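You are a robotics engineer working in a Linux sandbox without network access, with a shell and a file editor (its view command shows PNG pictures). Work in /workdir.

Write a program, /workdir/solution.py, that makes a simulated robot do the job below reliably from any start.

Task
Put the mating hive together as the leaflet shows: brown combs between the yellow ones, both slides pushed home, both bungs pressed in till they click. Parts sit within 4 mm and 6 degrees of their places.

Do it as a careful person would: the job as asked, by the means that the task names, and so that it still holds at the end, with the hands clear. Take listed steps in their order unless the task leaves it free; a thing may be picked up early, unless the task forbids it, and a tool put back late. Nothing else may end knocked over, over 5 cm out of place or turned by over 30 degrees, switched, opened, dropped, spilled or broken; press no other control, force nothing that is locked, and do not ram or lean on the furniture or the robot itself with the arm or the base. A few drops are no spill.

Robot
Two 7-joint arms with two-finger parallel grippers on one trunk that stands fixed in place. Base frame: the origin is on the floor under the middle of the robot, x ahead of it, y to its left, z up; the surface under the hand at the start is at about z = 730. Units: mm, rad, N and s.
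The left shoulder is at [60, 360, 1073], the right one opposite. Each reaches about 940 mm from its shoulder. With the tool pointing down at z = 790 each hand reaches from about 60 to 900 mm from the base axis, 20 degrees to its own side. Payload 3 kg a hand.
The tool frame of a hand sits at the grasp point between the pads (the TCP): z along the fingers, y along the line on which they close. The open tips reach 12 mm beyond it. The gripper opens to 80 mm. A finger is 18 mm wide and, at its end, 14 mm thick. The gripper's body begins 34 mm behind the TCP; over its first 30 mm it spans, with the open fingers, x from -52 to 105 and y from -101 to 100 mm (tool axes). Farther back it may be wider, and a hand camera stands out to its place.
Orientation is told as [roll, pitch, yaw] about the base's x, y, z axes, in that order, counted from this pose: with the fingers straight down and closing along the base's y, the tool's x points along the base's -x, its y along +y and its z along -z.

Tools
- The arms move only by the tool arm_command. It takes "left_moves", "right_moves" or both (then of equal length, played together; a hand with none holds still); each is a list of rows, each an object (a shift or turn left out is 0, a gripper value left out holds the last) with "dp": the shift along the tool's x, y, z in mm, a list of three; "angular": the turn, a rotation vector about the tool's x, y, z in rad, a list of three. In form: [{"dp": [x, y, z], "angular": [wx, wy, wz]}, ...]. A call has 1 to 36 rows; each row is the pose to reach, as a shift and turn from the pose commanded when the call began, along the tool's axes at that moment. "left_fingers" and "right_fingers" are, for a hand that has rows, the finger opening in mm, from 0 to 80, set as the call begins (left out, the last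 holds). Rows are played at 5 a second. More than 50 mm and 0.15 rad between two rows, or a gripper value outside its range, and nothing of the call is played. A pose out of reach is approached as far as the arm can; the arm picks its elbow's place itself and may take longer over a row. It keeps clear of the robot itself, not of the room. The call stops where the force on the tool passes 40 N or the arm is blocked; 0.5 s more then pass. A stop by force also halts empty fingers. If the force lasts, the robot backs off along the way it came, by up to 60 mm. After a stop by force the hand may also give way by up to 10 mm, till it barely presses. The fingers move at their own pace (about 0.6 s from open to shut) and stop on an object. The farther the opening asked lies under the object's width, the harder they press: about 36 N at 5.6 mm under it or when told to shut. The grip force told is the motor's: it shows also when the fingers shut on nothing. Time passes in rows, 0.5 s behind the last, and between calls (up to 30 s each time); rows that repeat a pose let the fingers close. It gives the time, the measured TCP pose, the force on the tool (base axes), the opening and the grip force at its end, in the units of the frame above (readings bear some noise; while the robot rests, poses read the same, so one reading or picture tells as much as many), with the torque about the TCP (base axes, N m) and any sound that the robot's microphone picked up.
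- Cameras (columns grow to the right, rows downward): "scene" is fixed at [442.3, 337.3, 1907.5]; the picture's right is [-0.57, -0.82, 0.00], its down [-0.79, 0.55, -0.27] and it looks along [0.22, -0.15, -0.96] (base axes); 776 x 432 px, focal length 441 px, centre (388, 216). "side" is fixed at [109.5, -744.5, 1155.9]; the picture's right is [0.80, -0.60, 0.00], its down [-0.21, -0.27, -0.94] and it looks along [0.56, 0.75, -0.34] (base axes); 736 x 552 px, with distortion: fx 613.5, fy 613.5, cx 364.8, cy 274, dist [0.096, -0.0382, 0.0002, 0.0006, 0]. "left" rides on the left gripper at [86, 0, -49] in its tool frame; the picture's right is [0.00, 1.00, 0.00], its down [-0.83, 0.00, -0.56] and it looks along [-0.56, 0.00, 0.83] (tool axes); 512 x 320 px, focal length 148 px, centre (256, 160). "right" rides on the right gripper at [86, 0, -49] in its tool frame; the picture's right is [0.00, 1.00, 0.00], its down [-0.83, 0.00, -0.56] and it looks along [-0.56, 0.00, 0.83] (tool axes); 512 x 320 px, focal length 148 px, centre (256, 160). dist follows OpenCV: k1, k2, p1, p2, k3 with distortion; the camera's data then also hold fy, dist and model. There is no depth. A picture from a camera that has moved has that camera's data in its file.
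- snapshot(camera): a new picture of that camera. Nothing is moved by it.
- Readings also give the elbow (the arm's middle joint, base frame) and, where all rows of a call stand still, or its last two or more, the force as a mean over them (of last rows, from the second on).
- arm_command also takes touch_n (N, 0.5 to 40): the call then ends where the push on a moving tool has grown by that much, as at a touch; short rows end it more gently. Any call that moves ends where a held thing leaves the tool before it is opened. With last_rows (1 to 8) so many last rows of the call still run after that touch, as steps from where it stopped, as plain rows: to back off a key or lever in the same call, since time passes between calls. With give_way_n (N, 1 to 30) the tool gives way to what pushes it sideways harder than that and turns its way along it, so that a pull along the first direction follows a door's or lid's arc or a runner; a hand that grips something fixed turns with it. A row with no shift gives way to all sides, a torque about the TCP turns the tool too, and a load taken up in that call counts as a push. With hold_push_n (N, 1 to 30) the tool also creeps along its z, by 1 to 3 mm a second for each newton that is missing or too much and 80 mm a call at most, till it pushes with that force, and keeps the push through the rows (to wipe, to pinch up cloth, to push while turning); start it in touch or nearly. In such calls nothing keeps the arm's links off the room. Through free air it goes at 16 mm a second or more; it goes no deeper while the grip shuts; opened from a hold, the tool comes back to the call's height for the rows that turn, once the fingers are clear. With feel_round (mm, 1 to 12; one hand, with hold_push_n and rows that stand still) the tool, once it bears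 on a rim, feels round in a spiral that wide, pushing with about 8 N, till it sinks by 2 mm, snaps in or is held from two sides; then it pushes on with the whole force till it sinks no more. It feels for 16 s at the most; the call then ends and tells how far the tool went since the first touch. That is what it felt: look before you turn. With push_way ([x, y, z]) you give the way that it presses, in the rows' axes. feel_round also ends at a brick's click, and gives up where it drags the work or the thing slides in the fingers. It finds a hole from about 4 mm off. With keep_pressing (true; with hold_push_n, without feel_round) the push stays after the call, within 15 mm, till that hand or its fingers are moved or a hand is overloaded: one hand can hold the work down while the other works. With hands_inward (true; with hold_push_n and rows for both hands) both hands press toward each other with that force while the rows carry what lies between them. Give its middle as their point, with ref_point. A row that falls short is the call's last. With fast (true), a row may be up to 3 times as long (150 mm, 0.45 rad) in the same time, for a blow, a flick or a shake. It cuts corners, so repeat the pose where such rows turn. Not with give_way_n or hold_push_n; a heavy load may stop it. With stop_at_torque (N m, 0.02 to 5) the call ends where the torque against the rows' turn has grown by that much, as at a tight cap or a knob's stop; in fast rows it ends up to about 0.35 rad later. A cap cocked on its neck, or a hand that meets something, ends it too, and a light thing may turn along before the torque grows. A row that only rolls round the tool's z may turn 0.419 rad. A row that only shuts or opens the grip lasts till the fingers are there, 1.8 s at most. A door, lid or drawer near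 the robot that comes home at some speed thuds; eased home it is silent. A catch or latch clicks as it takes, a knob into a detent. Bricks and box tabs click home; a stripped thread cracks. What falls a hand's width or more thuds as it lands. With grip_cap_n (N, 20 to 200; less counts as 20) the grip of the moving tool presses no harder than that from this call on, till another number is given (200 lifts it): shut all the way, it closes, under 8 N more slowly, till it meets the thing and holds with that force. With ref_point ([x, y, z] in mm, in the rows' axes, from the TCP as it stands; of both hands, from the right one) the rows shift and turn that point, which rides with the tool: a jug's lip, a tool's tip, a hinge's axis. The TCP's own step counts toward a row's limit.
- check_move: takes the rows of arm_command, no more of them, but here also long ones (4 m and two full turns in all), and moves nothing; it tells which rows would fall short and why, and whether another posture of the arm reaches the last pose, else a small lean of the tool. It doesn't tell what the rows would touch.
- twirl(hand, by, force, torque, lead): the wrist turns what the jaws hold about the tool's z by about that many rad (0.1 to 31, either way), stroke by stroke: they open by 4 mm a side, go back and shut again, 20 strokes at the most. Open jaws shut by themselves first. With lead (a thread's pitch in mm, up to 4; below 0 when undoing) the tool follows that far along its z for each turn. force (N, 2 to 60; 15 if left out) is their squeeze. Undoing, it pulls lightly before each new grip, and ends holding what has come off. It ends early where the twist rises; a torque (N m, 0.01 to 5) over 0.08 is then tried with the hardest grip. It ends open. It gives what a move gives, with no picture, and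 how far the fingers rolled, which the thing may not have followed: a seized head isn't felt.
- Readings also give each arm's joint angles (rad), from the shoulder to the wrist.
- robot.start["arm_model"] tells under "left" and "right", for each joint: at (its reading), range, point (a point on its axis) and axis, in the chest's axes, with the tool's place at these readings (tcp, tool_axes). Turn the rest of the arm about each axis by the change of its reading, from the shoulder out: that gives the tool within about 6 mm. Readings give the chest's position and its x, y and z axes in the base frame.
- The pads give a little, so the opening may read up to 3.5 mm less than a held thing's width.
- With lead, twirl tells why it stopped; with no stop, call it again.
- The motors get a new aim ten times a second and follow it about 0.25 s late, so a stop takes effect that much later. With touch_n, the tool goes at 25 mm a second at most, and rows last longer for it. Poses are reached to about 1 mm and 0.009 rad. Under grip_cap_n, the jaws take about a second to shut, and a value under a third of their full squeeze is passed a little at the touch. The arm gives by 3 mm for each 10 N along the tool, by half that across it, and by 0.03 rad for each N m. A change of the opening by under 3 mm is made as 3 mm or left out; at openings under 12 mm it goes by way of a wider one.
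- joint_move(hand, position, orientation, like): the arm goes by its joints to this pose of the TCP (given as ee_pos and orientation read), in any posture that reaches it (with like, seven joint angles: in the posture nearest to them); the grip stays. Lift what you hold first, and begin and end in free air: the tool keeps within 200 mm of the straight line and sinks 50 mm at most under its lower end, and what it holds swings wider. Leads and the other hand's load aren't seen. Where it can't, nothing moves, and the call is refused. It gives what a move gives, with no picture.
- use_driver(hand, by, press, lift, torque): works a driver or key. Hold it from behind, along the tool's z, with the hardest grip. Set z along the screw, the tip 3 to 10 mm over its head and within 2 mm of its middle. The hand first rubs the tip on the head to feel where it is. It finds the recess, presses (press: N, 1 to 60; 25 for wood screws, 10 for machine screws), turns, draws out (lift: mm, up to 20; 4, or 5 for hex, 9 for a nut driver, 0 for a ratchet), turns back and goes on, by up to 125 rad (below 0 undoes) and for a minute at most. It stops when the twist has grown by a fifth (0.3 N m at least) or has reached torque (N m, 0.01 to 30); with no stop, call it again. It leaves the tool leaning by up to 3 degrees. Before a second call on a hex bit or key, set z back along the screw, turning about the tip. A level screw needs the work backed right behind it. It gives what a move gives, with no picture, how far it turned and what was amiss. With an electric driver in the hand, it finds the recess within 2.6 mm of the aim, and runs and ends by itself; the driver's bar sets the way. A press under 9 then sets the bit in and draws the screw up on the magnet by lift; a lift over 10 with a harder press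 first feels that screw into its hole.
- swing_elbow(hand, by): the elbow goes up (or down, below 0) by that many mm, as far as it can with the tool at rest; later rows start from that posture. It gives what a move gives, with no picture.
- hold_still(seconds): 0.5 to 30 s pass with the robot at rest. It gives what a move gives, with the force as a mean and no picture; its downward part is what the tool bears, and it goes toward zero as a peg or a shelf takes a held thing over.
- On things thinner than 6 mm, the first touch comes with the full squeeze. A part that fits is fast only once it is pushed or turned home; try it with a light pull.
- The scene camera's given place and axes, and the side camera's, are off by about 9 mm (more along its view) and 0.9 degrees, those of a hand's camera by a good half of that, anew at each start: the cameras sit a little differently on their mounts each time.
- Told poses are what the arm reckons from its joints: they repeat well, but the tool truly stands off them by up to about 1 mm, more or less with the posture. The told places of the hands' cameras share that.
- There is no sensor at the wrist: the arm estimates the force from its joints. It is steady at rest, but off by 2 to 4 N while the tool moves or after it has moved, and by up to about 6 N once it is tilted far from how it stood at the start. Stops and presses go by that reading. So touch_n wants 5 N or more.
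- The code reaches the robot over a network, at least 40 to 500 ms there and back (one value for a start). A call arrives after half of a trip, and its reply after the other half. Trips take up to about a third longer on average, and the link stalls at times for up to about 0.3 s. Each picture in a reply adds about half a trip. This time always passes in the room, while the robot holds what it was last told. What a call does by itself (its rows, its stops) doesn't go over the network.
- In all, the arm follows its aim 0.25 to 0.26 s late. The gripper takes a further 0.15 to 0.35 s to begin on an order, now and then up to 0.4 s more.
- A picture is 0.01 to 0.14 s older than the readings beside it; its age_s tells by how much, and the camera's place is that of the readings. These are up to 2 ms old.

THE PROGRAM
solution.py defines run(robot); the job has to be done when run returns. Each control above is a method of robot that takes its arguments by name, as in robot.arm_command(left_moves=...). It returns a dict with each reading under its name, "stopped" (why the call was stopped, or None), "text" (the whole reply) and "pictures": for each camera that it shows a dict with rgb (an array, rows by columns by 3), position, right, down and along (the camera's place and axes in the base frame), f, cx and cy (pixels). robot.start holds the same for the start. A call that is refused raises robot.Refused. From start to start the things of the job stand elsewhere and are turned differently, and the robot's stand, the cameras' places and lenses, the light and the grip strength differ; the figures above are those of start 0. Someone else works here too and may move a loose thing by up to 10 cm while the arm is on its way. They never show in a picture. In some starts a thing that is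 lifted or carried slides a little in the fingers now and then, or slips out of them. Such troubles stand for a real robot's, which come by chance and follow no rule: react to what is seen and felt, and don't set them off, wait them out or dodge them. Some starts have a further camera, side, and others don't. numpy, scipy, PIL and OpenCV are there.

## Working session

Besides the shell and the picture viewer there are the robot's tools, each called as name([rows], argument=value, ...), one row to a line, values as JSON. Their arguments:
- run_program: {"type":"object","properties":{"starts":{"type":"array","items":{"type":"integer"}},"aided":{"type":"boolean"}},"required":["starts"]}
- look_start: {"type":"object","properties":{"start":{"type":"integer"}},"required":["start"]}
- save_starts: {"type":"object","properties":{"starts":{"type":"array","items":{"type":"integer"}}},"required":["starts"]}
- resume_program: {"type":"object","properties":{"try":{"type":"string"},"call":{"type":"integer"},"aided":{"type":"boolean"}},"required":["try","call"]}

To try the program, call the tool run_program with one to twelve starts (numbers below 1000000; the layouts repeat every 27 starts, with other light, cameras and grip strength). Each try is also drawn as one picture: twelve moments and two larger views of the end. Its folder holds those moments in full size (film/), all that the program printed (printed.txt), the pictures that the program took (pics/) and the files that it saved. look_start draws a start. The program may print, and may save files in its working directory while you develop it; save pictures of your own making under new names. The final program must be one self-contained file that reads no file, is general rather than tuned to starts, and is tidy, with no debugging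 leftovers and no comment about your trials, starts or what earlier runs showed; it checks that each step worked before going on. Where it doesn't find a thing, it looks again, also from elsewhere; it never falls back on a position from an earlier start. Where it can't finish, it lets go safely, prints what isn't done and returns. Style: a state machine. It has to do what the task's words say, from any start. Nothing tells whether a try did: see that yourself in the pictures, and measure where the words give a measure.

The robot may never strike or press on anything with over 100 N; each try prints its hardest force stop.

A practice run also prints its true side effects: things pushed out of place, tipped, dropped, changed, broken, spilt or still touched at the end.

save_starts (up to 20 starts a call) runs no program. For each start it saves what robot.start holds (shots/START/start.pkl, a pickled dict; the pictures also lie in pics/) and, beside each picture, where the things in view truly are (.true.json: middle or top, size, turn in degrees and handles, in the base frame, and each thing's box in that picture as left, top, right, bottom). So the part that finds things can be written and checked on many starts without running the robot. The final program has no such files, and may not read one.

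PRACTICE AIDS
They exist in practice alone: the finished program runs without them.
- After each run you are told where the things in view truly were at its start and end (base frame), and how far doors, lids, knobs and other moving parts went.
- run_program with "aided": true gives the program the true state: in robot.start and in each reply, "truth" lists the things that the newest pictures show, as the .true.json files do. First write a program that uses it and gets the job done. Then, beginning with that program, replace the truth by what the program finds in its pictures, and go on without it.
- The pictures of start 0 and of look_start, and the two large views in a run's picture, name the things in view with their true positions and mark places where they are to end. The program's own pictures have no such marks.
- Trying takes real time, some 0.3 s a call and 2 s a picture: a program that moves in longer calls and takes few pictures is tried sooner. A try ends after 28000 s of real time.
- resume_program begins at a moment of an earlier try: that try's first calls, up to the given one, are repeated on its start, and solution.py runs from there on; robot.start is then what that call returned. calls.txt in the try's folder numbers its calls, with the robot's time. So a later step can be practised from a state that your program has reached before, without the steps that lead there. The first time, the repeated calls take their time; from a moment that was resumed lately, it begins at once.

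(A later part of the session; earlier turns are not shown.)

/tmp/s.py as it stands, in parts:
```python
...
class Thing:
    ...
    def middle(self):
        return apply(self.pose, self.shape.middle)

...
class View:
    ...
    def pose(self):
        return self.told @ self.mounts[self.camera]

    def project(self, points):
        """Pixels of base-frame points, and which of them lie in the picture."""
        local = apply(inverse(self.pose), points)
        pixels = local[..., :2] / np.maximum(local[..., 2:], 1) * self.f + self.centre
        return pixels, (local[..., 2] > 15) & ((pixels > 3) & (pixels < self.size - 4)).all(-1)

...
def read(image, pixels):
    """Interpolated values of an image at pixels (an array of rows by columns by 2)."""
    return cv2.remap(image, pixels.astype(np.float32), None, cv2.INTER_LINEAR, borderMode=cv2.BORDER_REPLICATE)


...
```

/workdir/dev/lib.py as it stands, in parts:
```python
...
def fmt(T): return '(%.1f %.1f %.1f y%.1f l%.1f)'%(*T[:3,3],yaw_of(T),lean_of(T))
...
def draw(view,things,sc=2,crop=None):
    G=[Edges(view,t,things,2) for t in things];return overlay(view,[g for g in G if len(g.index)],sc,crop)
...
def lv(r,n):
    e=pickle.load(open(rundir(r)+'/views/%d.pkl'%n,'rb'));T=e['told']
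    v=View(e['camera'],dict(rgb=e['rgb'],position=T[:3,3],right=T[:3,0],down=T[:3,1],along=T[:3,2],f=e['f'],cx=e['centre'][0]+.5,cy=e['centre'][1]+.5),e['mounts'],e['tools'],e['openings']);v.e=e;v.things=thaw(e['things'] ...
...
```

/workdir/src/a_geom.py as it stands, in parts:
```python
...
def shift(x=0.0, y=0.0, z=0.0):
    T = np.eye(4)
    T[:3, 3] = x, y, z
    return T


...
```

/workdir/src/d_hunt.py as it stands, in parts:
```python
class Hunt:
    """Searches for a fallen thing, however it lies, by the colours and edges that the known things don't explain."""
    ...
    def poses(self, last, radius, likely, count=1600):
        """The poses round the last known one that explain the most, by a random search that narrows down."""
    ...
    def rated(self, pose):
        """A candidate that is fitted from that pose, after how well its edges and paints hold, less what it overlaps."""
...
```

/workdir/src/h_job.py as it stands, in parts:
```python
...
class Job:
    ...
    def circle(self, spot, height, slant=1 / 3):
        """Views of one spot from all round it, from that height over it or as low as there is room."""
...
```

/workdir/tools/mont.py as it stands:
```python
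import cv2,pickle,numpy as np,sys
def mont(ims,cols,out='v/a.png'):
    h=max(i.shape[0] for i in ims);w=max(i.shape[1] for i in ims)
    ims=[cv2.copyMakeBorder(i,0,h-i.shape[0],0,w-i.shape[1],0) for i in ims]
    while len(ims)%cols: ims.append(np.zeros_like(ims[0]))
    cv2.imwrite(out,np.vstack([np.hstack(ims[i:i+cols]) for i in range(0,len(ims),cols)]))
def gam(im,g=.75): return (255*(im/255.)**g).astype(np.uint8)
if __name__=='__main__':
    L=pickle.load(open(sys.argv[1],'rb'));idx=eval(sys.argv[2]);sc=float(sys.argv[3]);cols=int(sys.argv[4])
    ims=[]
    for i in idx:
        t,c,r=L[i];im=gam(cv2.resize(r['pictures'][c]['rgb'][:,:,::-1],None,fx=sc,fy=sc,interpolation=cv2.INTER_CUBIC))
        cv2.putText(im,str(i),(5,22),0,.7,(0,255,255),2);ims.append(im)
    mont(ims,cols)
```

```bash
cd /workdir && dev/lg 063_start330 325 60 | cut -c1-260
```

```text
INSERT [bung 2] #325 661s cpu47
   see v[326, 327] bung(held) m0.68 w0.54 n29 g0.7 d[-1.6  0.9  0.6] 0.4deg 
   see v[326, 327] crown m0.63 w0.53 n327 g0.8 d[ 0.7 -1.7 -0.3] 0.5deg 
     #328 664s r 7r {touch_n: 9} [730.5, -61.0, 890.7] F[-1.5, -1.0, 1.3] op32.0  
     #329 666s r 2r {touch_n: 9} [730.6, -61.0, 890.9] F[-1.7, 0.0, 0.5] op32.0  
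   see v[330, 331] bung(held) m0.61 w0.52 n29 g0.7 d[ 0.  0. -0.] 0.0deg 
   see v[330, 331] crown m0.62 w0.45 n300 g0.9 d[0.1 0.1 0.2] 0.3deg 
     #332 669s r 8r {touch_n: 8} [730.5, -61.3, 885.8] F[-1.2, -1.4, 2.6] op32.0  
   see v[333, 334] bung(held) m0.62 w0.50 n20 g0.6 d[0. 0. 0.] 0.0deg 
   see v[333, 334] crown m0.62 w0.43 n289 g0.8 d[ 0.8 -0.3  0. ] 0.2deg 
     #335 673s r 9r {touch_n: 7} [730.4, -61.3, 883.8] F[0.1, -0.4, 1.4] op32.0 [stopped in row 7 (right hand): TOUCH] 
RELEASE [bung 2] #335 673s cpu49
     #336 675s r 4r {fingers: 56.0} [730.4, -61.3, 883.8] F[-0.3, -0.6, 1.9] op55.9  
     #337 677s r 6r  [730.7, -61.5, 928.9] F[-0.2, -0.5, -0.2] op55.9  
PLAN [bung 2] #337 677s cpu49
PUSH [bung 2] #337 677s cpu49
     #339 686s r 36r {fingers: 0.0} [732.0, -61.6, 948.3] F[-0.3, 0.0, -0.1] op0.0  
     #340 687s r 3r {fingers: 0.0} [731.5, -62.4, 948.5] F[-0.6, -0.1, 1.7] op0.0  
   see v[341, 342] body m0.69 w0.60 n214 g1.2 d[ 1.4 -2.7 -0. ] 0.3deg 
   see v[341, 342] crown m0.77 w0.66 n323 g0.9 d[-1.9  3.2 -0.9] 1.5deg 
   see v[341, 342] bung m0.64 w0.53 n38 g1.1 d[2.2 0.2 0.4] 0.1deg 
   miss bung out 4.1 aside 1.2 deg 1.1 False
     #343 692s r 13r {touch_n: 9} [729.4, -62.0, 902.6] F[-0.5, -0.9, 2.2] op0.0  
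     #344 695s r 12r  [730.0, -61.0, 894.1] F[-6.9, -2.7, 17.6] op0.0  
     #345 698s r 11r  [730.3, -61.0, 890.2] F[-11.3, -4.5, 34.4] op0.0 [heard: snap] 
     #346 701s r 10r  [728.9, -62.9, 923.8] F[-0.6, 0.2, 0.8] op0.0  
CHECK [bung 2] #346 701s cpu49
   see v[347, 348] body m0.63 w0.56 n164 g1.8 d[ 0.9 -5.8 -0. ] 0.5deg 
   see v[347, 348] crown m0.71 w0.57 n232 g1.1 d[ 0.2  5.  -1.2] 0.6deg 
   see v[347, 348] bung m0.63 w0.53 n38 g1.0 d[0.7 1.4 0.1] 0.1deg 
   miss bung out 0.1 aside 1.6 deg 1.4 True
   miss bung out 0.1 aside 1.6 deg 1.4 True
CHOOSE [bung 2] #348 701s cpu51
REVIEW [bung 2] #348 701s cpu51
   see v[351, 352] body m0.55 w0.35 n189 g1.6 d[ 0.3 -0.2  0. ] 0.2deg 
   see v[351, 352] floor m0.61 w0.23 n167 g1.7 d[0. 0. 0.] 0.0deg 
bung 2: the floor isnt where it was
RECOVER [bung 2] #352 707s cpu52
   TRUE []
SEARCH [bung 2] #353 707s cpu52
     #358 722s l 2r  [627.1, -61.9, 1062.6] F[1.3, 0.3, 1.3] op80.0  q-1.8,2.0
     #359 NOTE joint_move [0.456, 0.527, 0.246, 1.361, -0.126, 1.265, 1.436] None
   fallen v[360, 362, 364, 366] floor (659.5 17.7 737.4 y-90.3 l1.6) m0.73 w0.47 p0.10  False
   fallen v[369, 371, 373, 375] floor (659.4 19.9 738.0 y-90.2 l1.7) m0.74 w0.58 p0.26  True
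   miss floor out 2.8 aside 7.9 deg 1.7 False
   miss gate out -0.0 aside 0.0 deg 0.0 True
   miss grid out -0.0 aside 0.0 deg 0.0 True
   miss feeder out -0.0 aside 0.0 deg 0.0 True
   miss comb out -0.0 aside 0.0 deg 0.0 True
   miss comb out -0.0 aside 0.0 deg 0.0 True
   miss comb out -0.0 aside 0.0 deg 0.0 True
   miss foundation out -0.0 aside 0.0 deg 0.0 True
   miss foundation out -0.0 aside 0.0 deg 0.0 True
   miss crown out -0.9 aside 5.5 deg 1.7 False
   miss bung out 0.0 aside 0.0 deg 1.5 True
   miss bung out -0.0 aside 0.0 deg 1.5 True
   found floor (659.4 19.9 738.0 y-90.2 l1.7) m0.74 w0.58 
CHOOSE [bung 2] #375 783s cpu87
PLAN [floor slide] #375 783s cpu87
floor slide: no way to do it
```

```bash
cd /workdir && dev/lg 063_start341 372 70 | cut -c1-260
```

```text
RELEASE [crown board] #373 924s cpu111
     #374 927s l 4r {fingers: 78.0} [752.7, -31.2, 879.9] F[-1.8, -2.5, -3.3] op77.8  
     #375 929s l 7r  [752.6, -31.3, 923.8] F[-0.8, 0.0, -2.5] op77.8  
CHECK [crown board] #375 929s cpu111
   see v[376, 377] body m0.79 w0.68 n243 g0.8 d[-0.  0.  0.] 0.1deg 
   see v[376, 377] crown m0.74 w0.70 n374 g0.6 d[ 0.3 -0.3 -0. ] 0.3deg 
   miss crown out 0.6 aside 0.3 deg 0.3 True
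   miss crown out 0.6 aside 0.3 deg 0.3 True
CHOOSE [crown board] #377 929s cpu112
PLAN [bung 1] #377 929s cpu112
   plan bung right (732.7 -330.7 730.0 y-0.1 l0.0) -> (757.3 48.5 855.7 y25.5 l0.3) grip [ 0.  0. 25.]  tilt 15
APPROACH [bung 1] #377 929s cpu112
     #379 NOTE swing_elbow [0.365, -0.452, -0.515, 2.564, 0.005, 0.836, -1.0] None
     #380 943s r 17r {fingers: 56.0} [732.3, -332.6, 831.6] F[0.0, -0.7, -0.5] op55.9  
   see v[381, 382] bung m0.65 w0.51 n33 g0.9 d[-0.1 -0.1 -0. ] 0.0deg 
GRIP [bung 1] #382 943s cpu112
     #383 946s r 6r  [731.6, -333.5, 789.9] F[0.9, 0.8, -1.3] op55.9  
   see v[384] bung m0.60 w0.50 n35 g0.8 d[0.  0.1 0. ] 0.0deg 
     #385 951s r 15r {touch_n: 9} [733.1, -331.3, 754.7] F[0.4, 0.1, -0.8] op55.9  
     #386 954s r 4r {fingers: 0.0} [733.1, -331.3, 754.8] F[0.5, 0.2, -0.8] op31.6  
CARRY [bung 1] #386 954s cpu112
     #387 956s r 8r  [732.6, -331.6, 776.7] F[-0.1, -0.2, -1.3] op31.6  
     #388 960s r 26r  [742.5, -177.1, 930.8] F[1.1, -0.5, -1.7] op0.0 [heard: thud, stopped in row 14 (right hand): the held thing left the tool; the commanded pose is now the measured one] 
bung 1: the right arm stopped: stopped in row 14 (right hand): the held thing left the tool; the commanded pose is now the measured one
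RECOVER [bung 1] #388 960s cpu112
   TRUE []
     #390 963s r 4r {fingers: 0.0} [742.4, -177.1, 930.8] F[1.1, -0.3, -1.5] op0.0  
     #391 965s r 4r {fingers: 30.0} [742.4, -177.0, 930.8] F[1.0, -0.2, -1.6] op30.0  
     #392 967s r 4r {fingers: 38.0} [742.4, -177.0, 930.8] F[1.0, -0.2, -1.5] op38.1  
     #393 970s r 9r  [741.7, -178.6, 1007.5] F[0.9, -0.1, -2.4] op38.1  
SEARCH [bung 1] #393 970s cpu112
   fallen v[396, 398, 400, 402] bung (681.3 -223.8 764.0 y-177.8 l135.1) m0.45 w0.39 p0.19  False
   fallen v[405, 407, 409, 411] bung (663.3 -211.9 754.7 y-108.4 l167.9) m0.66 w0.59 p0.11  False
   see v[425, 433] roof m0.76 w0.75 n1104 g1.9 d[-0.2 -0.5  0. ] 0.1deg 
   see v[414, 429] body m0.80 w0.72 n558 g1.8 d[ 0.1 -0.5 -0. ] 0.1deg 
   see v[425, 427] rack m0.68 w0.65 n1136 g1.7 d[-0.8  0.2 -0. ] 0.1deg 
   see v[414, 416] block m0.75 w0.72 n590 g2.1 d[ 0.8  1.  -0. ] 0.2deg 
   see v[422, 414] leaflet m0.74 w0.60 n658 g2.2 d[-0.5 -1.4  1. ] 0.2deg 
   see v[425, 414] bung m0.63 w0.56 n72 g1.8 d[-0.  0.  0.] 0.0deg 
   fallen v[414, 416, 418, 420, 422, 425, 427, 429, 431, 433] bung (978.4 234.3 790.0 y-0.7 l49.6) m0.60 w0.39 p0.64  False
   fallen v[436, 438, 440, 442] bung (988.4 218.6 764.0 y153.4 l115.7) m0.64 w0.52 p0.29  False
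bung 1: the bung isnt where it was
RECOVER [bung 1] #442 1146s cpu168
   TRUE []
     #444 1161s l 8r  [838.9, 256.8, 928.8] F[0.4, -0.2, -3.3] op77.8  
SEARCH [bung 1] #444 1161s cpu168
   fallen v[449, 451, 453, 455] bung (657.3 -200.2 746.0 y88.5 l75.6) m0.62 w0.52 p0.17  False
   fallen v[458, 460, 462, 464] bung (657.8 -200.3 746.2 y93.6 l77.8) m0.52 w0.45 p0.09  False
     #466 NOTE joint_move [0.038, -0.417, -0.19, 2.571, 0.183, 0.848, -1.126] None
   see v[487, 479] roof m0.78 w0.75 n1150 g2.3 d[ 0.2  0.5 -0. ] 0.1deg 
   see v[472, 479] body m0.75 w0.69 n830 g1.8 d[0.2 0.4 0. ] 0.0deg 
   see v[474, 481] rack m0.69 w0.66 n1077 g1.9 d[-0.  -0.2  0. ] 0.1deg 
   see v[485, 470] block m0.75 w0.68 n578 g2.1 d[0.3 0.5 0. ] 0.1deg 
   see v[470, 468] leaflet m0.68 w0.51 n604 g2.2 d[0.2 0.8 0. ] 0.0deg 
   see v[479, 470] bung m0.64 w0.54 n61 g2.1 d[ 0.  0. -0.] 0.0deg 
   fallen v[468, 470, 472, 474, 476, 479, 481, 483, 485, 487] bung (982.0 235.5 787.6 y-7.5 l53.3) m0.64 w0.43 p0.77  False
   fallen v[490, 492, 494, 496] bung (985.4 231.8 784.3 y14.8 l150.7) m0.47 w0.39 p0.39  False
bung 1: the bung isnt where it was
RECOVER [bung 1] #496 1358s cpu224
   TRUE []
     #498 1373s l 8r  [834.3, 258.9, 925.0] F[-1.2, -3.4, -3.7] op77.8  
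SEARCH [bung 1] #498 1373s cpu224
     #502 NOTE swing_elbow [-0.555, -0.429, 0.372, 2.548, 0.49, 0.927, -1.358] None
   fallen v[504, 506, 508, 510] bung (682.1 -218.2 763.1 y-173.2 l135.1) m0.42 w0.34 p0.18  False
   fallen v[513, 515, 517, 519] bung (663.7 -208.2 753.6 y-129.3 l171.9) m0.67 w0.57 p0.14  False
     #521 NOTE swing_elbow [-0.485, -0.417, 0.309, 2.546, 0.449, 0.915, -1.332] None
   see v[534, 542] roof m0.76 w0.74 n1101 g1.9 d[-0.  -0.4  0. ] 0.1deg 
   see v[523, 538] body m0.80 w0.73 n648 g1.7 d[-0.2 -0.2 -0. ] 0.0deg 
   see v[534, 536] rack m0.67 w0.63 n1133 g1.7 d[-0.1  0.1 -0. ] 0.1deg 
   see v[523, 525] block m0.74 w0.71 n590 g2.1 d[ 0.1 -0.1 -0. ] 0.0deg 
```

```bash
cd /workdir && cat > /tmp/v1.py <<'E'
exec(open('/workdir/dev/lib.py').read())
ims=[]
for n in (341,342,347,348,351,352):
    v=lv('063_start330',n)
    th=[t for t in v.things if not t.hand]
    ims.append(draw(v,th,1.5))
cv2.imwrite('/tmp/a.png',np.vstack([np.hstack(ims[i:i+2]) for i in (0,2,4)]))
ims=[]
for n in (396,398,400,402,422,425,427,429):
    v=lv('063_start341',n)
    im=gam(cv2.resize(np.clip(v.rgb,0,255).astype('u1')[:,:,::-1],None,fx=1.5,fy=1.5,interpolation=cv2.INTER_CUBIC))
    px,ins=v.project(np.array([[765,-192,747.]]))
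    cv2.circle(im,tuple((px[0]*1.5).astype(int)),30,(0,0,255),1)
    ims.append(im)
cv2.imwrite('/tmp/b.png',np.vstack([np.hstack(ims[i:i+2]) for i in (0,2,4,6)]))
E
python /tmp/v1.py
```

```text
(no output)
```

View /tmp/a.png

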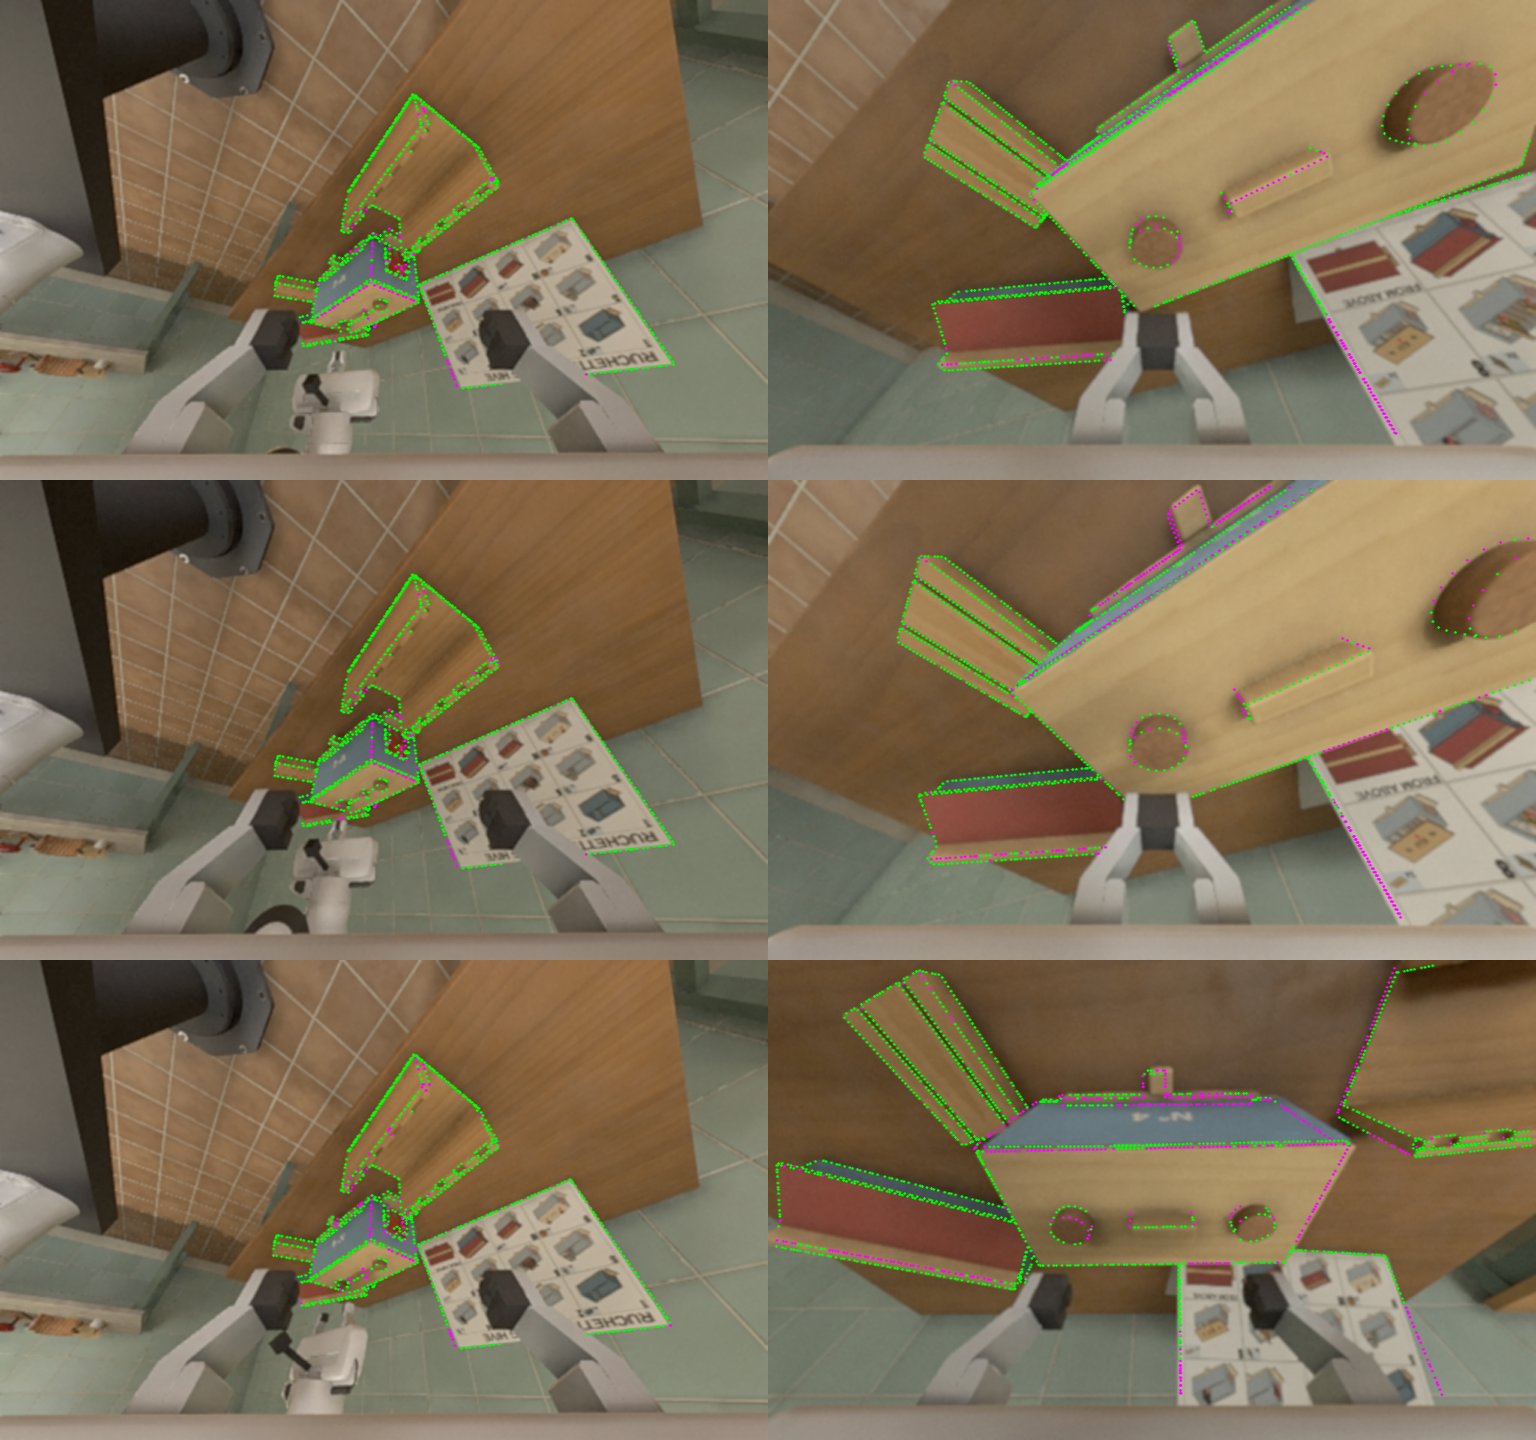

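View /tmp/b.png

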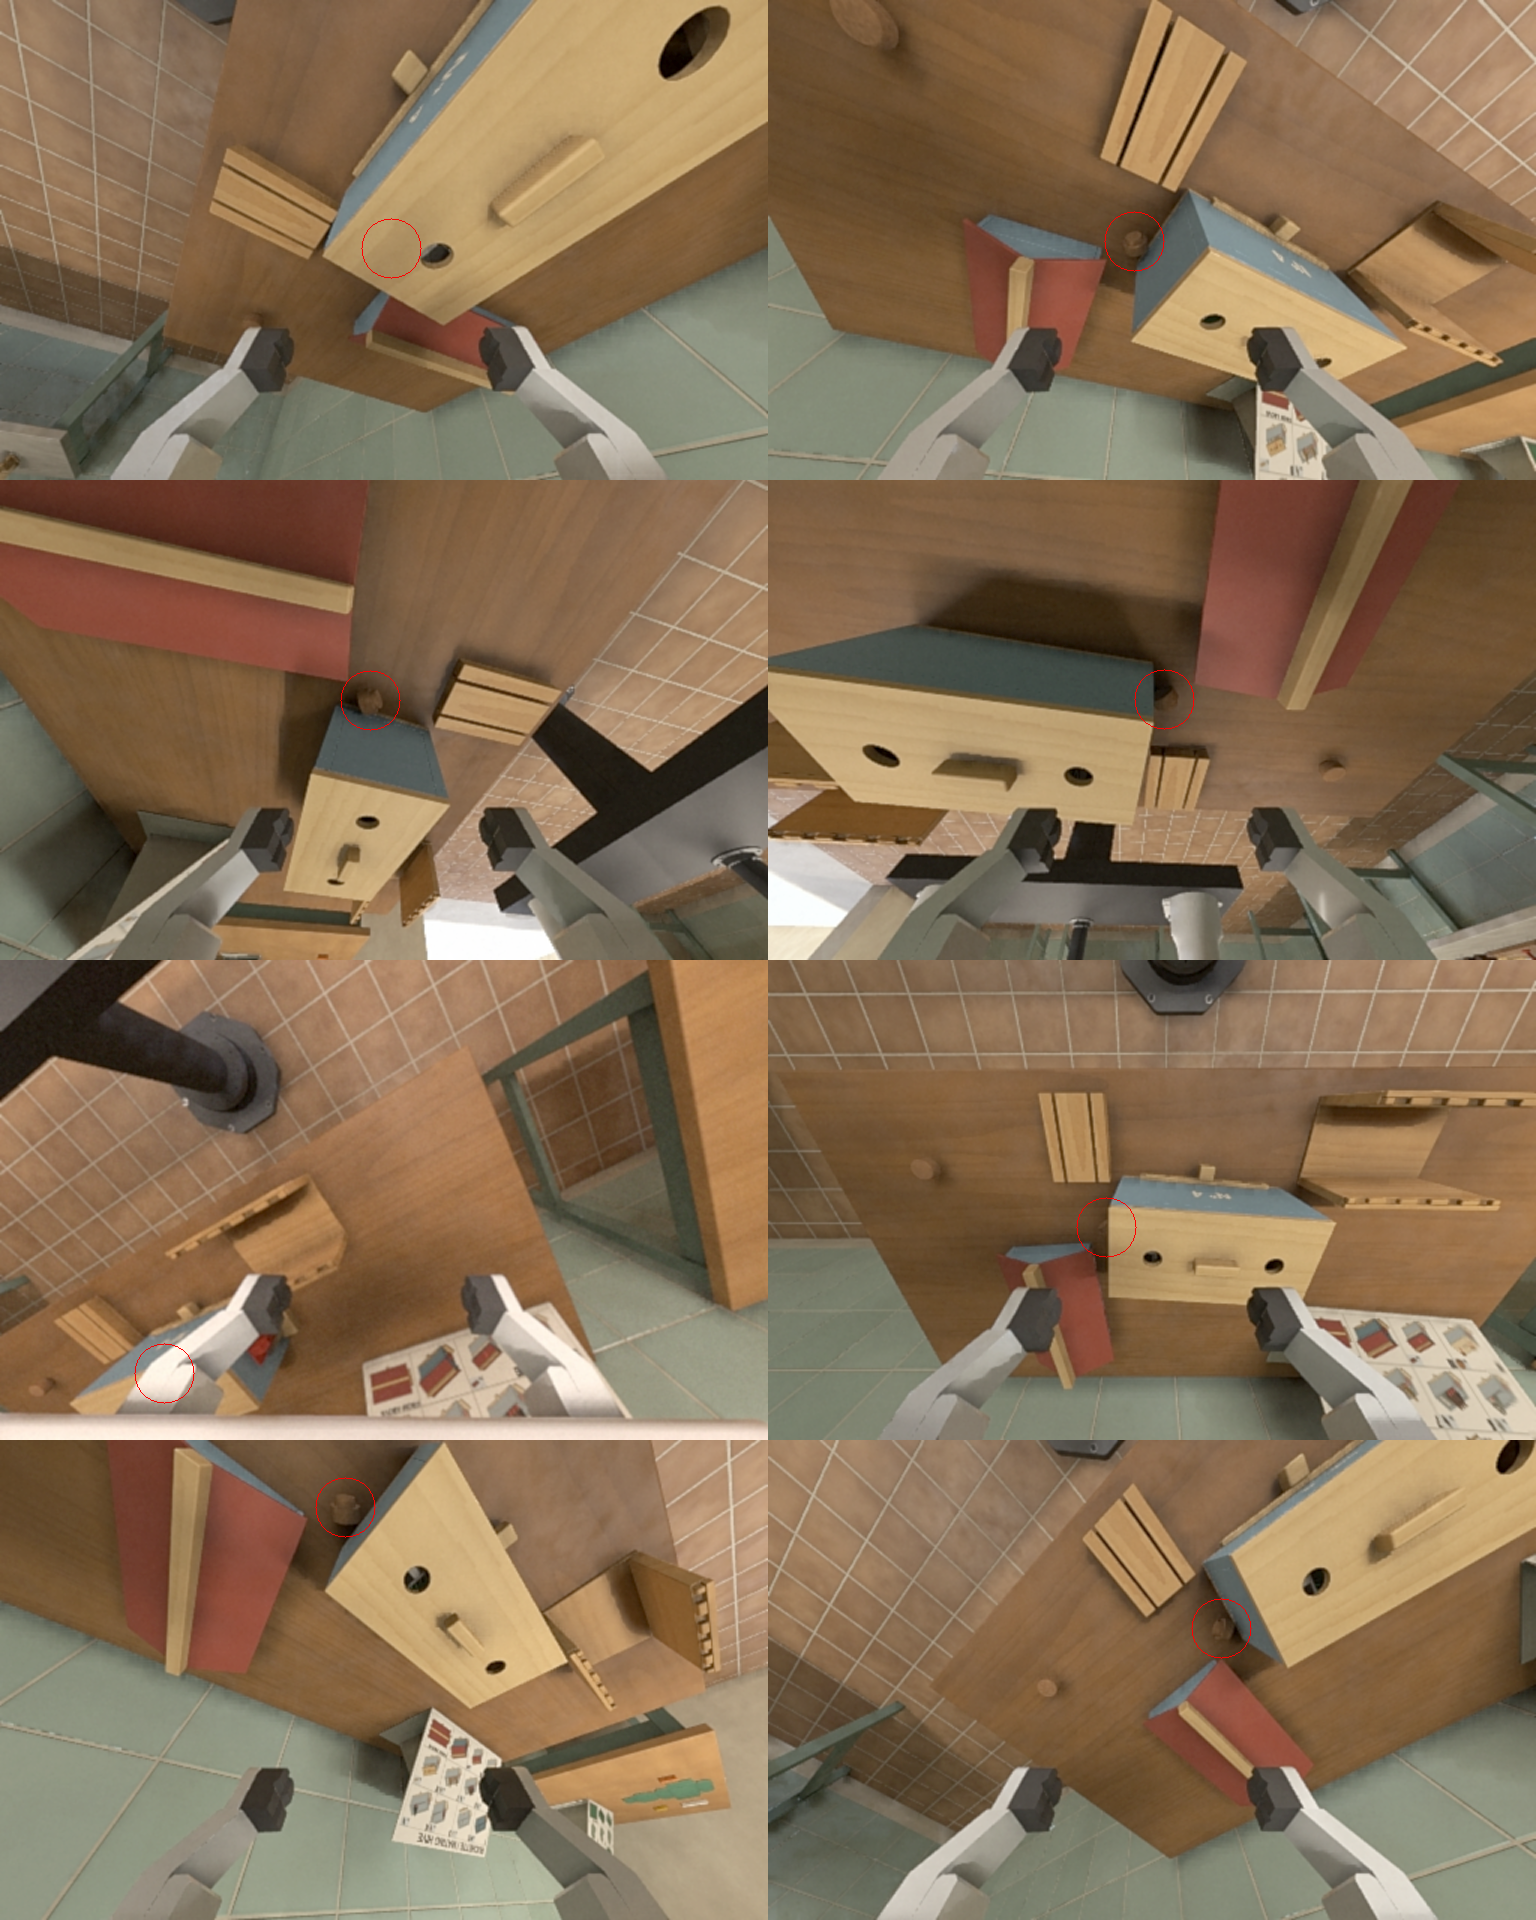

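```bash
cd /workdir && cat src/c_fit.py | sed -n 95,217p; grep -n "class Step" -A75 src/f_plan.py
```

```text
        along = view.project(apply(pose, shape.edge_points + 0.1 * shape.edge_ways))[0] - pixels
        facing = np.einsum("nkj,nj->nk", shape.edge_sides, apply(inverse(pose), eye) - shape.edge_points) > 0
        sharp = (shape.edge_sides[:, 0] * shape.edge_sides[:, 1]).sum(1) < 0.85
        pitch = np.linalg.norm(along, axis=1) * 10 * shape.spacing
        index = np.flatnonzero(inside & facing.any(1) & (sharp | ~facing.all(1)) & (shape.edge_lots * 3 < pitch))
        across = unit(along[index]) @ np.array([[0, 1], [-1, 0]])
        pixels = pixels[index]
        reach, colour, normal = view.cast(things, np.vstack([pixels - 0.8 * across, pixels + 0.8 * across, pixels]))
        reach, colour, normal = reach.reshape(3, -1), colour.reshape(3, -1), normal.reshape(3, -1, 3)
        depth = np.linalg.norm(points[index] - eye, axis=1)
        differ = (colour[0] != colour[1]) | ((normal[0] * normal[1]).sum(1) < 0.85)
        keep = (reach[2] > depth - 1.0) & (reach[:2].max(0) > depth - 8) & differ & (colour != ROBOT).all(0)
        self.index, self.across, self.pixels = index[keep], across[keep], pixels[keep]
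        self.points, self.colours = shape.edge_points[self.index], colour[:2, keep]
        self.trust = np.where(self.colours[0] != self.colours[1], 1.0, 0.5)
        if len(self.index):
            self._search(span)

    def _search(self, span):
        steps = np.arange(-span - 1.5, span + 1.6, 0.5)
        line = self.pixels[:, None] + steps[:, None] * self.across[:, None]
        along = (self.across @ np.array([[0, -1], [1, 0]]))[:, None]
        profile = sum(read(self.view.rgb, line + k * along) for k in (-1, 0, 1)) / 3
        rise = profile[:, 4:] + profile[:, 3:-1] - profile[:, 1:-3] - profile[:, :-4]
        contrast = hue_weighted(rise / (2 * profile.mean(1, keepdims=True) + 30))
        strength = np.linalg.norm(contrast, axis=2)
        expected = hue_weighted(TINTS[self.colours[1]] - TINTS[self.colours[0]])
        known = np.nan_to_num(np.linalg.norm(expected, axis=1)) > 0.2
        agree = np.einsum("nsc,nc->ns", unit(contrast), unit(np.nan_to_num(expected)))
        merit = strength / (strength + 0.15) * np.where(known[:, None], np.clip(0.55 + agree, 0.08, 1), 0.8)
        before, here, after = strength[:, :-2], strength[:, 1:-1], strength[:, 2:]
        merit = np.where((here > before) & (here >= after) & (here > 0.04), merit[:, 1:-1], 0)
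        place = steps[3:-3] + 0.25 * np.clip((before - after) / np.minimum(before - 2 * here + after, -1e-9), -1, 1)
        best = np.argsort(-merit, axis=1)[:, :5]
        self.merits, self.offsets = np.take_along_axis(merit, best, 1), np.take_along_axis(place, best, 1)

    def pull(self, blur):
        """How far each model edge should move across itself (px), how sure that is, and its slopes."""
        view, thing = self.view, self.thing
        to_camera = inverse(view.pose) @ view.place(thing)
        local = apply(to_camera, self.points)
        pixels = local[:, :2] / local[:, 2:] * view.f + view.centre
        misses = self.offsets - ((pixels - self.pixels) * self.across).sum(1, keepdims=True)
        odds = self.merits ** 2 * np.exp(-0.5 * (misses / blur) ** 2)
        total = odds.sum(1)
        miss = (odds * misses).sum(1) / (total + 1e-12)
        slope = np.c_[self.across, -(self.across * local[:, :2]).sum(1) / local[:, 2]] * view.f / local[:, 2:]
        own = slope @ to_camera[:3, :3]
        by_pose = np.c_[own, np.cross(self.points - thing.shape.middle, own)]
        return miss, self.trust * total / (total + 0.12), by_pose, -np.c_[slope, np.cross(local, slope)]


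class Pads(Edges):
    """The outlines of a hand's black pads in its own camera: they tell how that camera sits on its mount."""

    def __init__(self, view, span):
        self.view, self.thing = view, Thing("bung", view.tools[view.camera])
        outline = PAD_OUTLINE + [0, view.openings[view.camera] / 2, 0]
        ends = np.array([(a * flip, b * flip) for flip in ((1, 1, 1), (1, -1, 1)) for a, b in zip(outline, outline[1:])])
        self.points = np.vstack(np.linspace(ends[:, 0], ends[:, 1], 11)[2:-2])
        self.index, self.pixels = np.arange(len(self.points)), view.project(apply(self.thing.pose, self.points))[0]
        along = np.diff(view.project(apply(self.thing.pose, ends))[0], axis=1)[:, 0]
        self.across = np.tile(unit(along) @ np.array([[0, 1], [-1, 0]]), (7, 1))
        self.colours, self.trust = np.full((2, len(self.points)), ROBOT), 1.0
        self._search(span)


def stiffness(pose, shift_spread, turn_spread):
    """A prior on a pose, in its own axes, from spreads (mm, degrees) along and about the outer axes."""
    axes = np.kron(np.eye(2), pose[:3, :3])
    spread = np.r_[np.broadcast_to(shift_spread, 3), np.radians(np.broadcast_to(turn_spread, 3))]
    return axes.T @ np.diag(spread ** -2.0) @ axes


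def fit(priors, views, things, spans=(6, 3, 2), cameras=(), pads=False):
    """Moves the things in priors (thing: stiffness), and the named cameras' mounts, onto the pictures' edges."""
    loose = list(priors)
    centres = [shift(*thing.shape.middle) for thing in loose]
    anchors = [inverse(thing.pose @ centre) for thing, centre in zip(loose, centres)]
    slot = {key: slice(6 * k, 6 * k + 6) for k, key in enumerate(loose + list(cameras))}
    mounts = views[0].mounts
    for span in spans:
        groups = [Edges(view, thing, things, span) for view in views for thing in loose]
        groups = [group for group in groups if len(group.index)] + [Pads(view, span) for view in views if pads]
        for blur in np.geomspace(span / 2, max(span / 5, 0.6), 6):
            A, b = np.zeros((6 * len(slot), 6 * len(slot))), np.zeros(6 * len(slot))
            for thing, anchor, centre in zip(loose, anchors, centres):
                A[slot[thing], slot[thing]] = priors[thing]
                b[slot[thing]] = -priors[thing] @ untwist(anchor @ thing.pose @ centre)
            for camera in cameras:
                A[slot[camera], slot[camera]] = stiffness(np.eye(4), 5, 0.6)
                b[slot[camera]] = -A[slot[camera], slot[camera]] @ untwist(mounts[camera])
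            for group in groups:
                miss, weight, *slopes = group.pull(blur)
                free = {key: part for key, part in zip((group.thing, group.view.camera), slopes) if key in slot}
                slopes, where = np.hstack(list(free.values())), np.r_[tuple(slot[key] for key in free)]
                weighted = slopes.T * weight / (2 * blur) ** 2
                A[np.ix_(where, where)] += weighted @ slopes
                b[where] += weighted @ miss
            step = np.linalg.solve(A, b)
            for thing, centre in zip(loose, centres):
                thing.pose = thing.pose @ centre @ twist(step[slot[thing]]) @ inverse(centre)
            for camera in cameras:
                mounts[camera] = mounts[camera] @ twist(step[slot[camera]])
    for thing in loose:
        grade(thing, [group for group in groups if group.thing is thing])


def grade(thing, groups):
    """Notes how many of a thing's edges should show, what share of them does, that share for the worst direction,
    and how many millimetres a pixel covers there."""
    expected, met = np.zeros((2, 3, 3))
    sharpness = 1e-6
    for group in groups:
        _, weight, slopes, _ = group.pull(0.8)
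        ways = unit(slopes[:, :3])
        expected += ways.T * group.trust @ ways
        met += ways.T * weight @ ways
        sharpness += weight @ (slopes[:, :3] ** 2).sum(1)
    thing.seen = np.trace(expected)
    thing.match = np.trace(met) / max(thing.seen, 8)
    thing.grain = np.sqrt(np.trace(met) / sharpness)
    thing.weakest = np.linalg.eigvals(np.linalg.solve(expected + 6 * np.eye(3), met + 3 * np.eye(3))).real.min()
748:class Step:
749-    """One part's place in the hive, and how far the work on it has come."""
750-
751-    def __init__(self, name, kind, seat, way, *catches, host="body", outward=UP):
752-        self.name, self.kind, self.seat, self.way, self.catches = name, kind, seat, way, catches
753-        self.host, self.outward = host, outward
754-        self.thing, self.done, self.clicked = None, False, False
755-        self.plans = self.pushes = self.setbacks = 0
756-
757-    def places(self, host):
758-        turns = {"floor": (0,), "gate": (0,), "bung": range(0, 360, 30)}.get(self.kind, (0, 180))
759-        return [Place(host, self.seat @ turn("z", angle), self.way, self.catches, self.outward) for angle in turns]
760-
761-    def place(self):
762-        """The place that the step's part is nearest to."""
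763-        return min(self.places(self.thing.host), key=lambda place: apart(place.at(), self.thing.pose)[1])
764-
765-    def misses(self):
766-        """How far the part is out of its place, to the side of it, and turned from it."""
767-        if not (self.thing and self.thing.host and self.thing.host.kind == self.host):
768-            return np.inf, np.inf, np.inf
769-        place, pose = self.place(), self.thing.pose
770-        out, aside = place.miss(pose)
771-        return out, np.linalg.norm(aside), lean_of(pose) if self.kind == "bung" else apart(place.at(), pose)[1]
772-
773-    def claim(self, thing, host):
774-        """Takes a dropped part as this step's if it has fallen into the step's place."""
775-        misses = [(np.linalg.norm(place.miss(thing.pose)[1]), abs(place.miss(thing.pose)[0]), apart(place.at(), thing.pose)[1])
776-                  for place in self.places(host)]
777-        if thing.kind == self.kind and any(aside < 5 and out < 9 and angle < 16 for aside, out, angle in misses):
778-            self.thing, thing.host, thing.rests = thing, host, False
779-            self.done = self.seated()
780-
781-    def entered(self):
782-        """Whether the part only wants a push."""
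783-        out, aside, angle = self.misses()
784-        return self.kind in POKES and out < self.catches[-1][0] + 3 and aside < 5 and angle < 12
785-
786-    def accept(self):
787-        """Notes the step as done.  All but the crown board is held in place more exactly than it can be measured."""
788-        self.done = True
789-        if self.kind != "crown":
790-            self.thing.pose = self.place().at()
791-
792-    def seated(self, slack=0.0):
793-        """Whether the part is in its place; a bung must have clicked, or be right down after the hardest pushes."""
794-        out, aside, angle = self.misses()
795-        if self.kind == "bung":
796-            return (self.clicked or self.pushes > 2 and out < 1.2) and max(abs(out), aside) < 5
797-        return (-4 < out - slack < (1.8 if self.kind == "floor" else 3.0) and angle < (2.2 if self.kind in FRAMES else 5.5)
798-                and aside - slack < {"crown": 2.2, "grid": 5.0}.get(self.kind, 3.3))
799-
800-
801-def leaflet():
802-    return ([Step("floor slide", "floor", shift(0, -69, 8.7), [(0, -134, 25), 134, 70, 14], (128, 119), outward=(0, -1, 0)),
803-             Step("entrance slide", "gate", shift(-139, 0, 16.5), [(-10, 0, 66), 62, 0], (53, 47)),
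804-             Step("queen grid", "grid", shift(GROOVE, 0, 17), [120, 0], (94, 87)),
805-             Step("feeder", "feeder", shift(95.5, 0, 17), [120, 0], (108, 90))]
806-            + [Step(f"brown comb {k}", "comb", shift(NOTCHES[k], 0, 29), [108, 0], (14, 2)) for k in (2, 1, 3)]
807-            + [Step("yellow frame by the grid", "foundation", shift(NOTCHES[4], 0, 29), [108, 7.5], (14, 8)),
808-               Step("yellow frame by the entrance", "foundation", shift(NOTCHES[0], 0, 29), [108, 11.5], (14, 12)),
809-               Step("crown board", "crown", shift(0, 0, 125), [20, 0], (3, 2))]
810-            + [Step(f"bung {k + 1}", "bung", shift(x, 0, 0), [22, 0], (7, 5), host="crown") for k, x in enumerate(HOLES)]
811-            + [Step("roof", "roof", shift(0, 0, 111.5), [52, 0], (22, 17), (14, 9))])
```

```bash
cd /workdir && cat > /tmp/v2.py <<'E'
exec(open('/workdir/dev/lib.py').read())
r='063_start341'
for ns,rad in (((396,398,400,402),200),((414, 416, 418, 420, 422, 425, 427, 429, 431, 433),450)):
    V=[lv(r,n) for n in ns]
    th=V[-1].things
    b=[t for t in th if t.kind=='bung']
    print([fmt(t.pose) for t in b])
    lost=max(b,key=lambda t:t.pose[2,3])
    known=[t for t in th if t is not lost]
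    t0=time.time()
    H=Hunt('bung',V,known)
    P=H.poses(shift(765,-192,747),30,[])[:12]
    R=[H.rated(p) for p in P]
    for s,t in sorted(R,key=lambda e:-e[0])[:4]: print('near',round(s,3),fmt(t.pose),t.middle.round(),'m%.2f w%.2f p%.2f n%d'%(t.match,t.weakest,t.paint,t.seen))
    P=H.poses(shift(742,-177,900),rad,[])[:40]
    R=[H.rated(p) for p in P]
    for s,t in sorted(R,key=lambda e:-e[0])[:8]: print('all ',round(s,3),fmt(t.pose),t.middle.round(),'m%.2f w%.2f p%.2f n%d'%(t.match,t.weakest,t.paint,t.seen))
    print(time.time()-t0)
E
python /tmp/v2.py; ls dev | tr '\n' ' '
```

```text
['(742.4 -177.0 906.0 y10.7 l0.3)', '(654.1 -479.0 730.0 y-0.2 l0.0)']
near 0.619 (756.4 -198.4 747.8 y-54.9 l94.6) [ 766. -192.  747.] m0.66 w0.58 p0.08 n50
near 0.479 (763.2 -196.5 758.0 y1.8 l148.2) [ 767. -192.  748.] m0.57 w0.53 p0.05 n46
near 0.447 (764.1 -198.6 756.7 y125.2 l139.3) [ 767. -192.  748.] m0.58 w0.52 p0.03 n48
near 0.436 (773.4 -181.8 747.0 y-37.9 l74.5) [ 767. -190.  750.] m0.51 w0.42 p0.06 n47
all  0.54 (657.0 -200.4 747.4 y171.4 l72.9) [ 658. -190.  751.] m0.56 w0.44 p0.19 n52
all  0.535 (658.6 -200.1 746.2 y110.0 l74.7) [ 658. -189.  749.] m0.61 w0.43 p0.15 n56
all  0.53 (656.8 -200.8 749.3 y-12.0 l72.4) [ 657. -190.  753.] m0.57 w0.40 p0.17 n62
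all  0.528 (659.0 -199.4 745.2 y-23.9 l72.4) [ 659. -189.  749.] m0.57 w0.46 p0.15 n55
all  0.516 (681.4 -220.5 763.4 y77.8 l134.4) [ 689. -220.  756.] m0.39 w0.32 p0.19 n65
all  0.489 (681.6 -230.6 766.0 y165.8 l131.6) [ 690. -228.  759.] m0.50 w0.43 p0.08 n66
all  0.479 (682.5 -222.0 764.1 y40.5 l135.8) [ 690. -223.  756.] m0.40 w0.32 p0.16 n56
all  0.464 (680.4 -221.2 765.4 y-104.5 l125.5) [ 689. -223.  759.] m0.43 w0.30 p0.14 n61
14.1249840259552
['(742.4 -177.0 906.0 y10.7 l0.3)', '(654.1 -479.0 730.0 y-0.2 l0.0)']
near 0.532 (756.4 -198.7 748.5 y121.5 l97.8) [ 766. -193.  747.] m0.65 w0.56 p0.02 n92
near 0.522 (756.5 -198.9 749.0 y-76.8 l96.5) [ 766. -192.  748.] m0.64 w0.55 p0.02 n93
near 0.313 (789.0 -195.3 748.1 y44.4 l100.9) [ 783. -186.  746.] m0.48 w0.43 p-0.01 n59
near 0.312 (776.6 -188.0 732.6 y100.4 l31.1) [ 771. -190.  742.] m0.60 w0.51 p-0.04 n55
all  1.491 (984.8 229.8 790.8 y-24.9 l140.5) [978. 230. 782.] m0.59 w0.38 p0.62 n65
all  1.473 (982.1 225.3 786.2 y112.2 l50.9) [991. 225. 793.] m0.62 w0.42 p0.61 n67
all  1.473 (982.5 227.4 786.4 y-147.2 l52.4) [991. 226. 793.] m0.62 w0.44 p0.62 n60
all  1.46 (989.9 236.3 786.1 y141.3 l142.2) [983. 237. 777.] m0.56 w0.37 p0.62 n73
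all  1.429 (980.1 225.1 794.7 y150.5 l141.9) [973. 226. 786.] m0.61 w0.45 p0.52 n70
all  1.375 (978.4 235.0 790.0 y89.8 l49.7) [987. 234. 797.] m0.56 w0.31 p0.63 n72
all  1.338 (983.0 226.5 785.7 y-103.5 l49.5) [991. 226. 793.] m0.59 w0.43 p0.57 n66
all  1.333 (980.1 239.2 794.8 y135.4 l143.9) [974. 240. 786.] m0.58 w0.40 p0.51 n76
29.540815353393555
base0.py cal.py cal2.py calruns.pkl cases.py cases2.py col.py col2.py dbg.py dbg2.py dims.py drops.py e1.py e2.py e3.py e4.py ed.py env.py episodes.pkl episodes.py fitdims.py good.pkl hist.py leaf.pkl leaf.py lg lib.py m1.py notes p1.py p2.py p3.py p4.py p5.py p6.py par ph2.py ph3.py ph4.py ph5.py phys.py refine.py rel.py sd show.py slips.py sm sv.py t2 t_all.py t_bd.py t_body.py t_bung.py t_bw.py t_crown.py t_e.py t_find.py t_flat.py t_fr.py t_held.py t_held2.py t_held3.py t_hunt.py t_job.py t_kind.py t_mv.py t_none.py t_open.py t_pl.py t_plan.py t_pres.py t_resc.py t_st.py t_sv.py t_tries.py t_watch.py t_watch2.py t_why.py tf th tj tk tm top.py tp tr x1.py x2.py x3.py x4.py x5.py x6.py x7.py x8.py x9.py xb.py 
```

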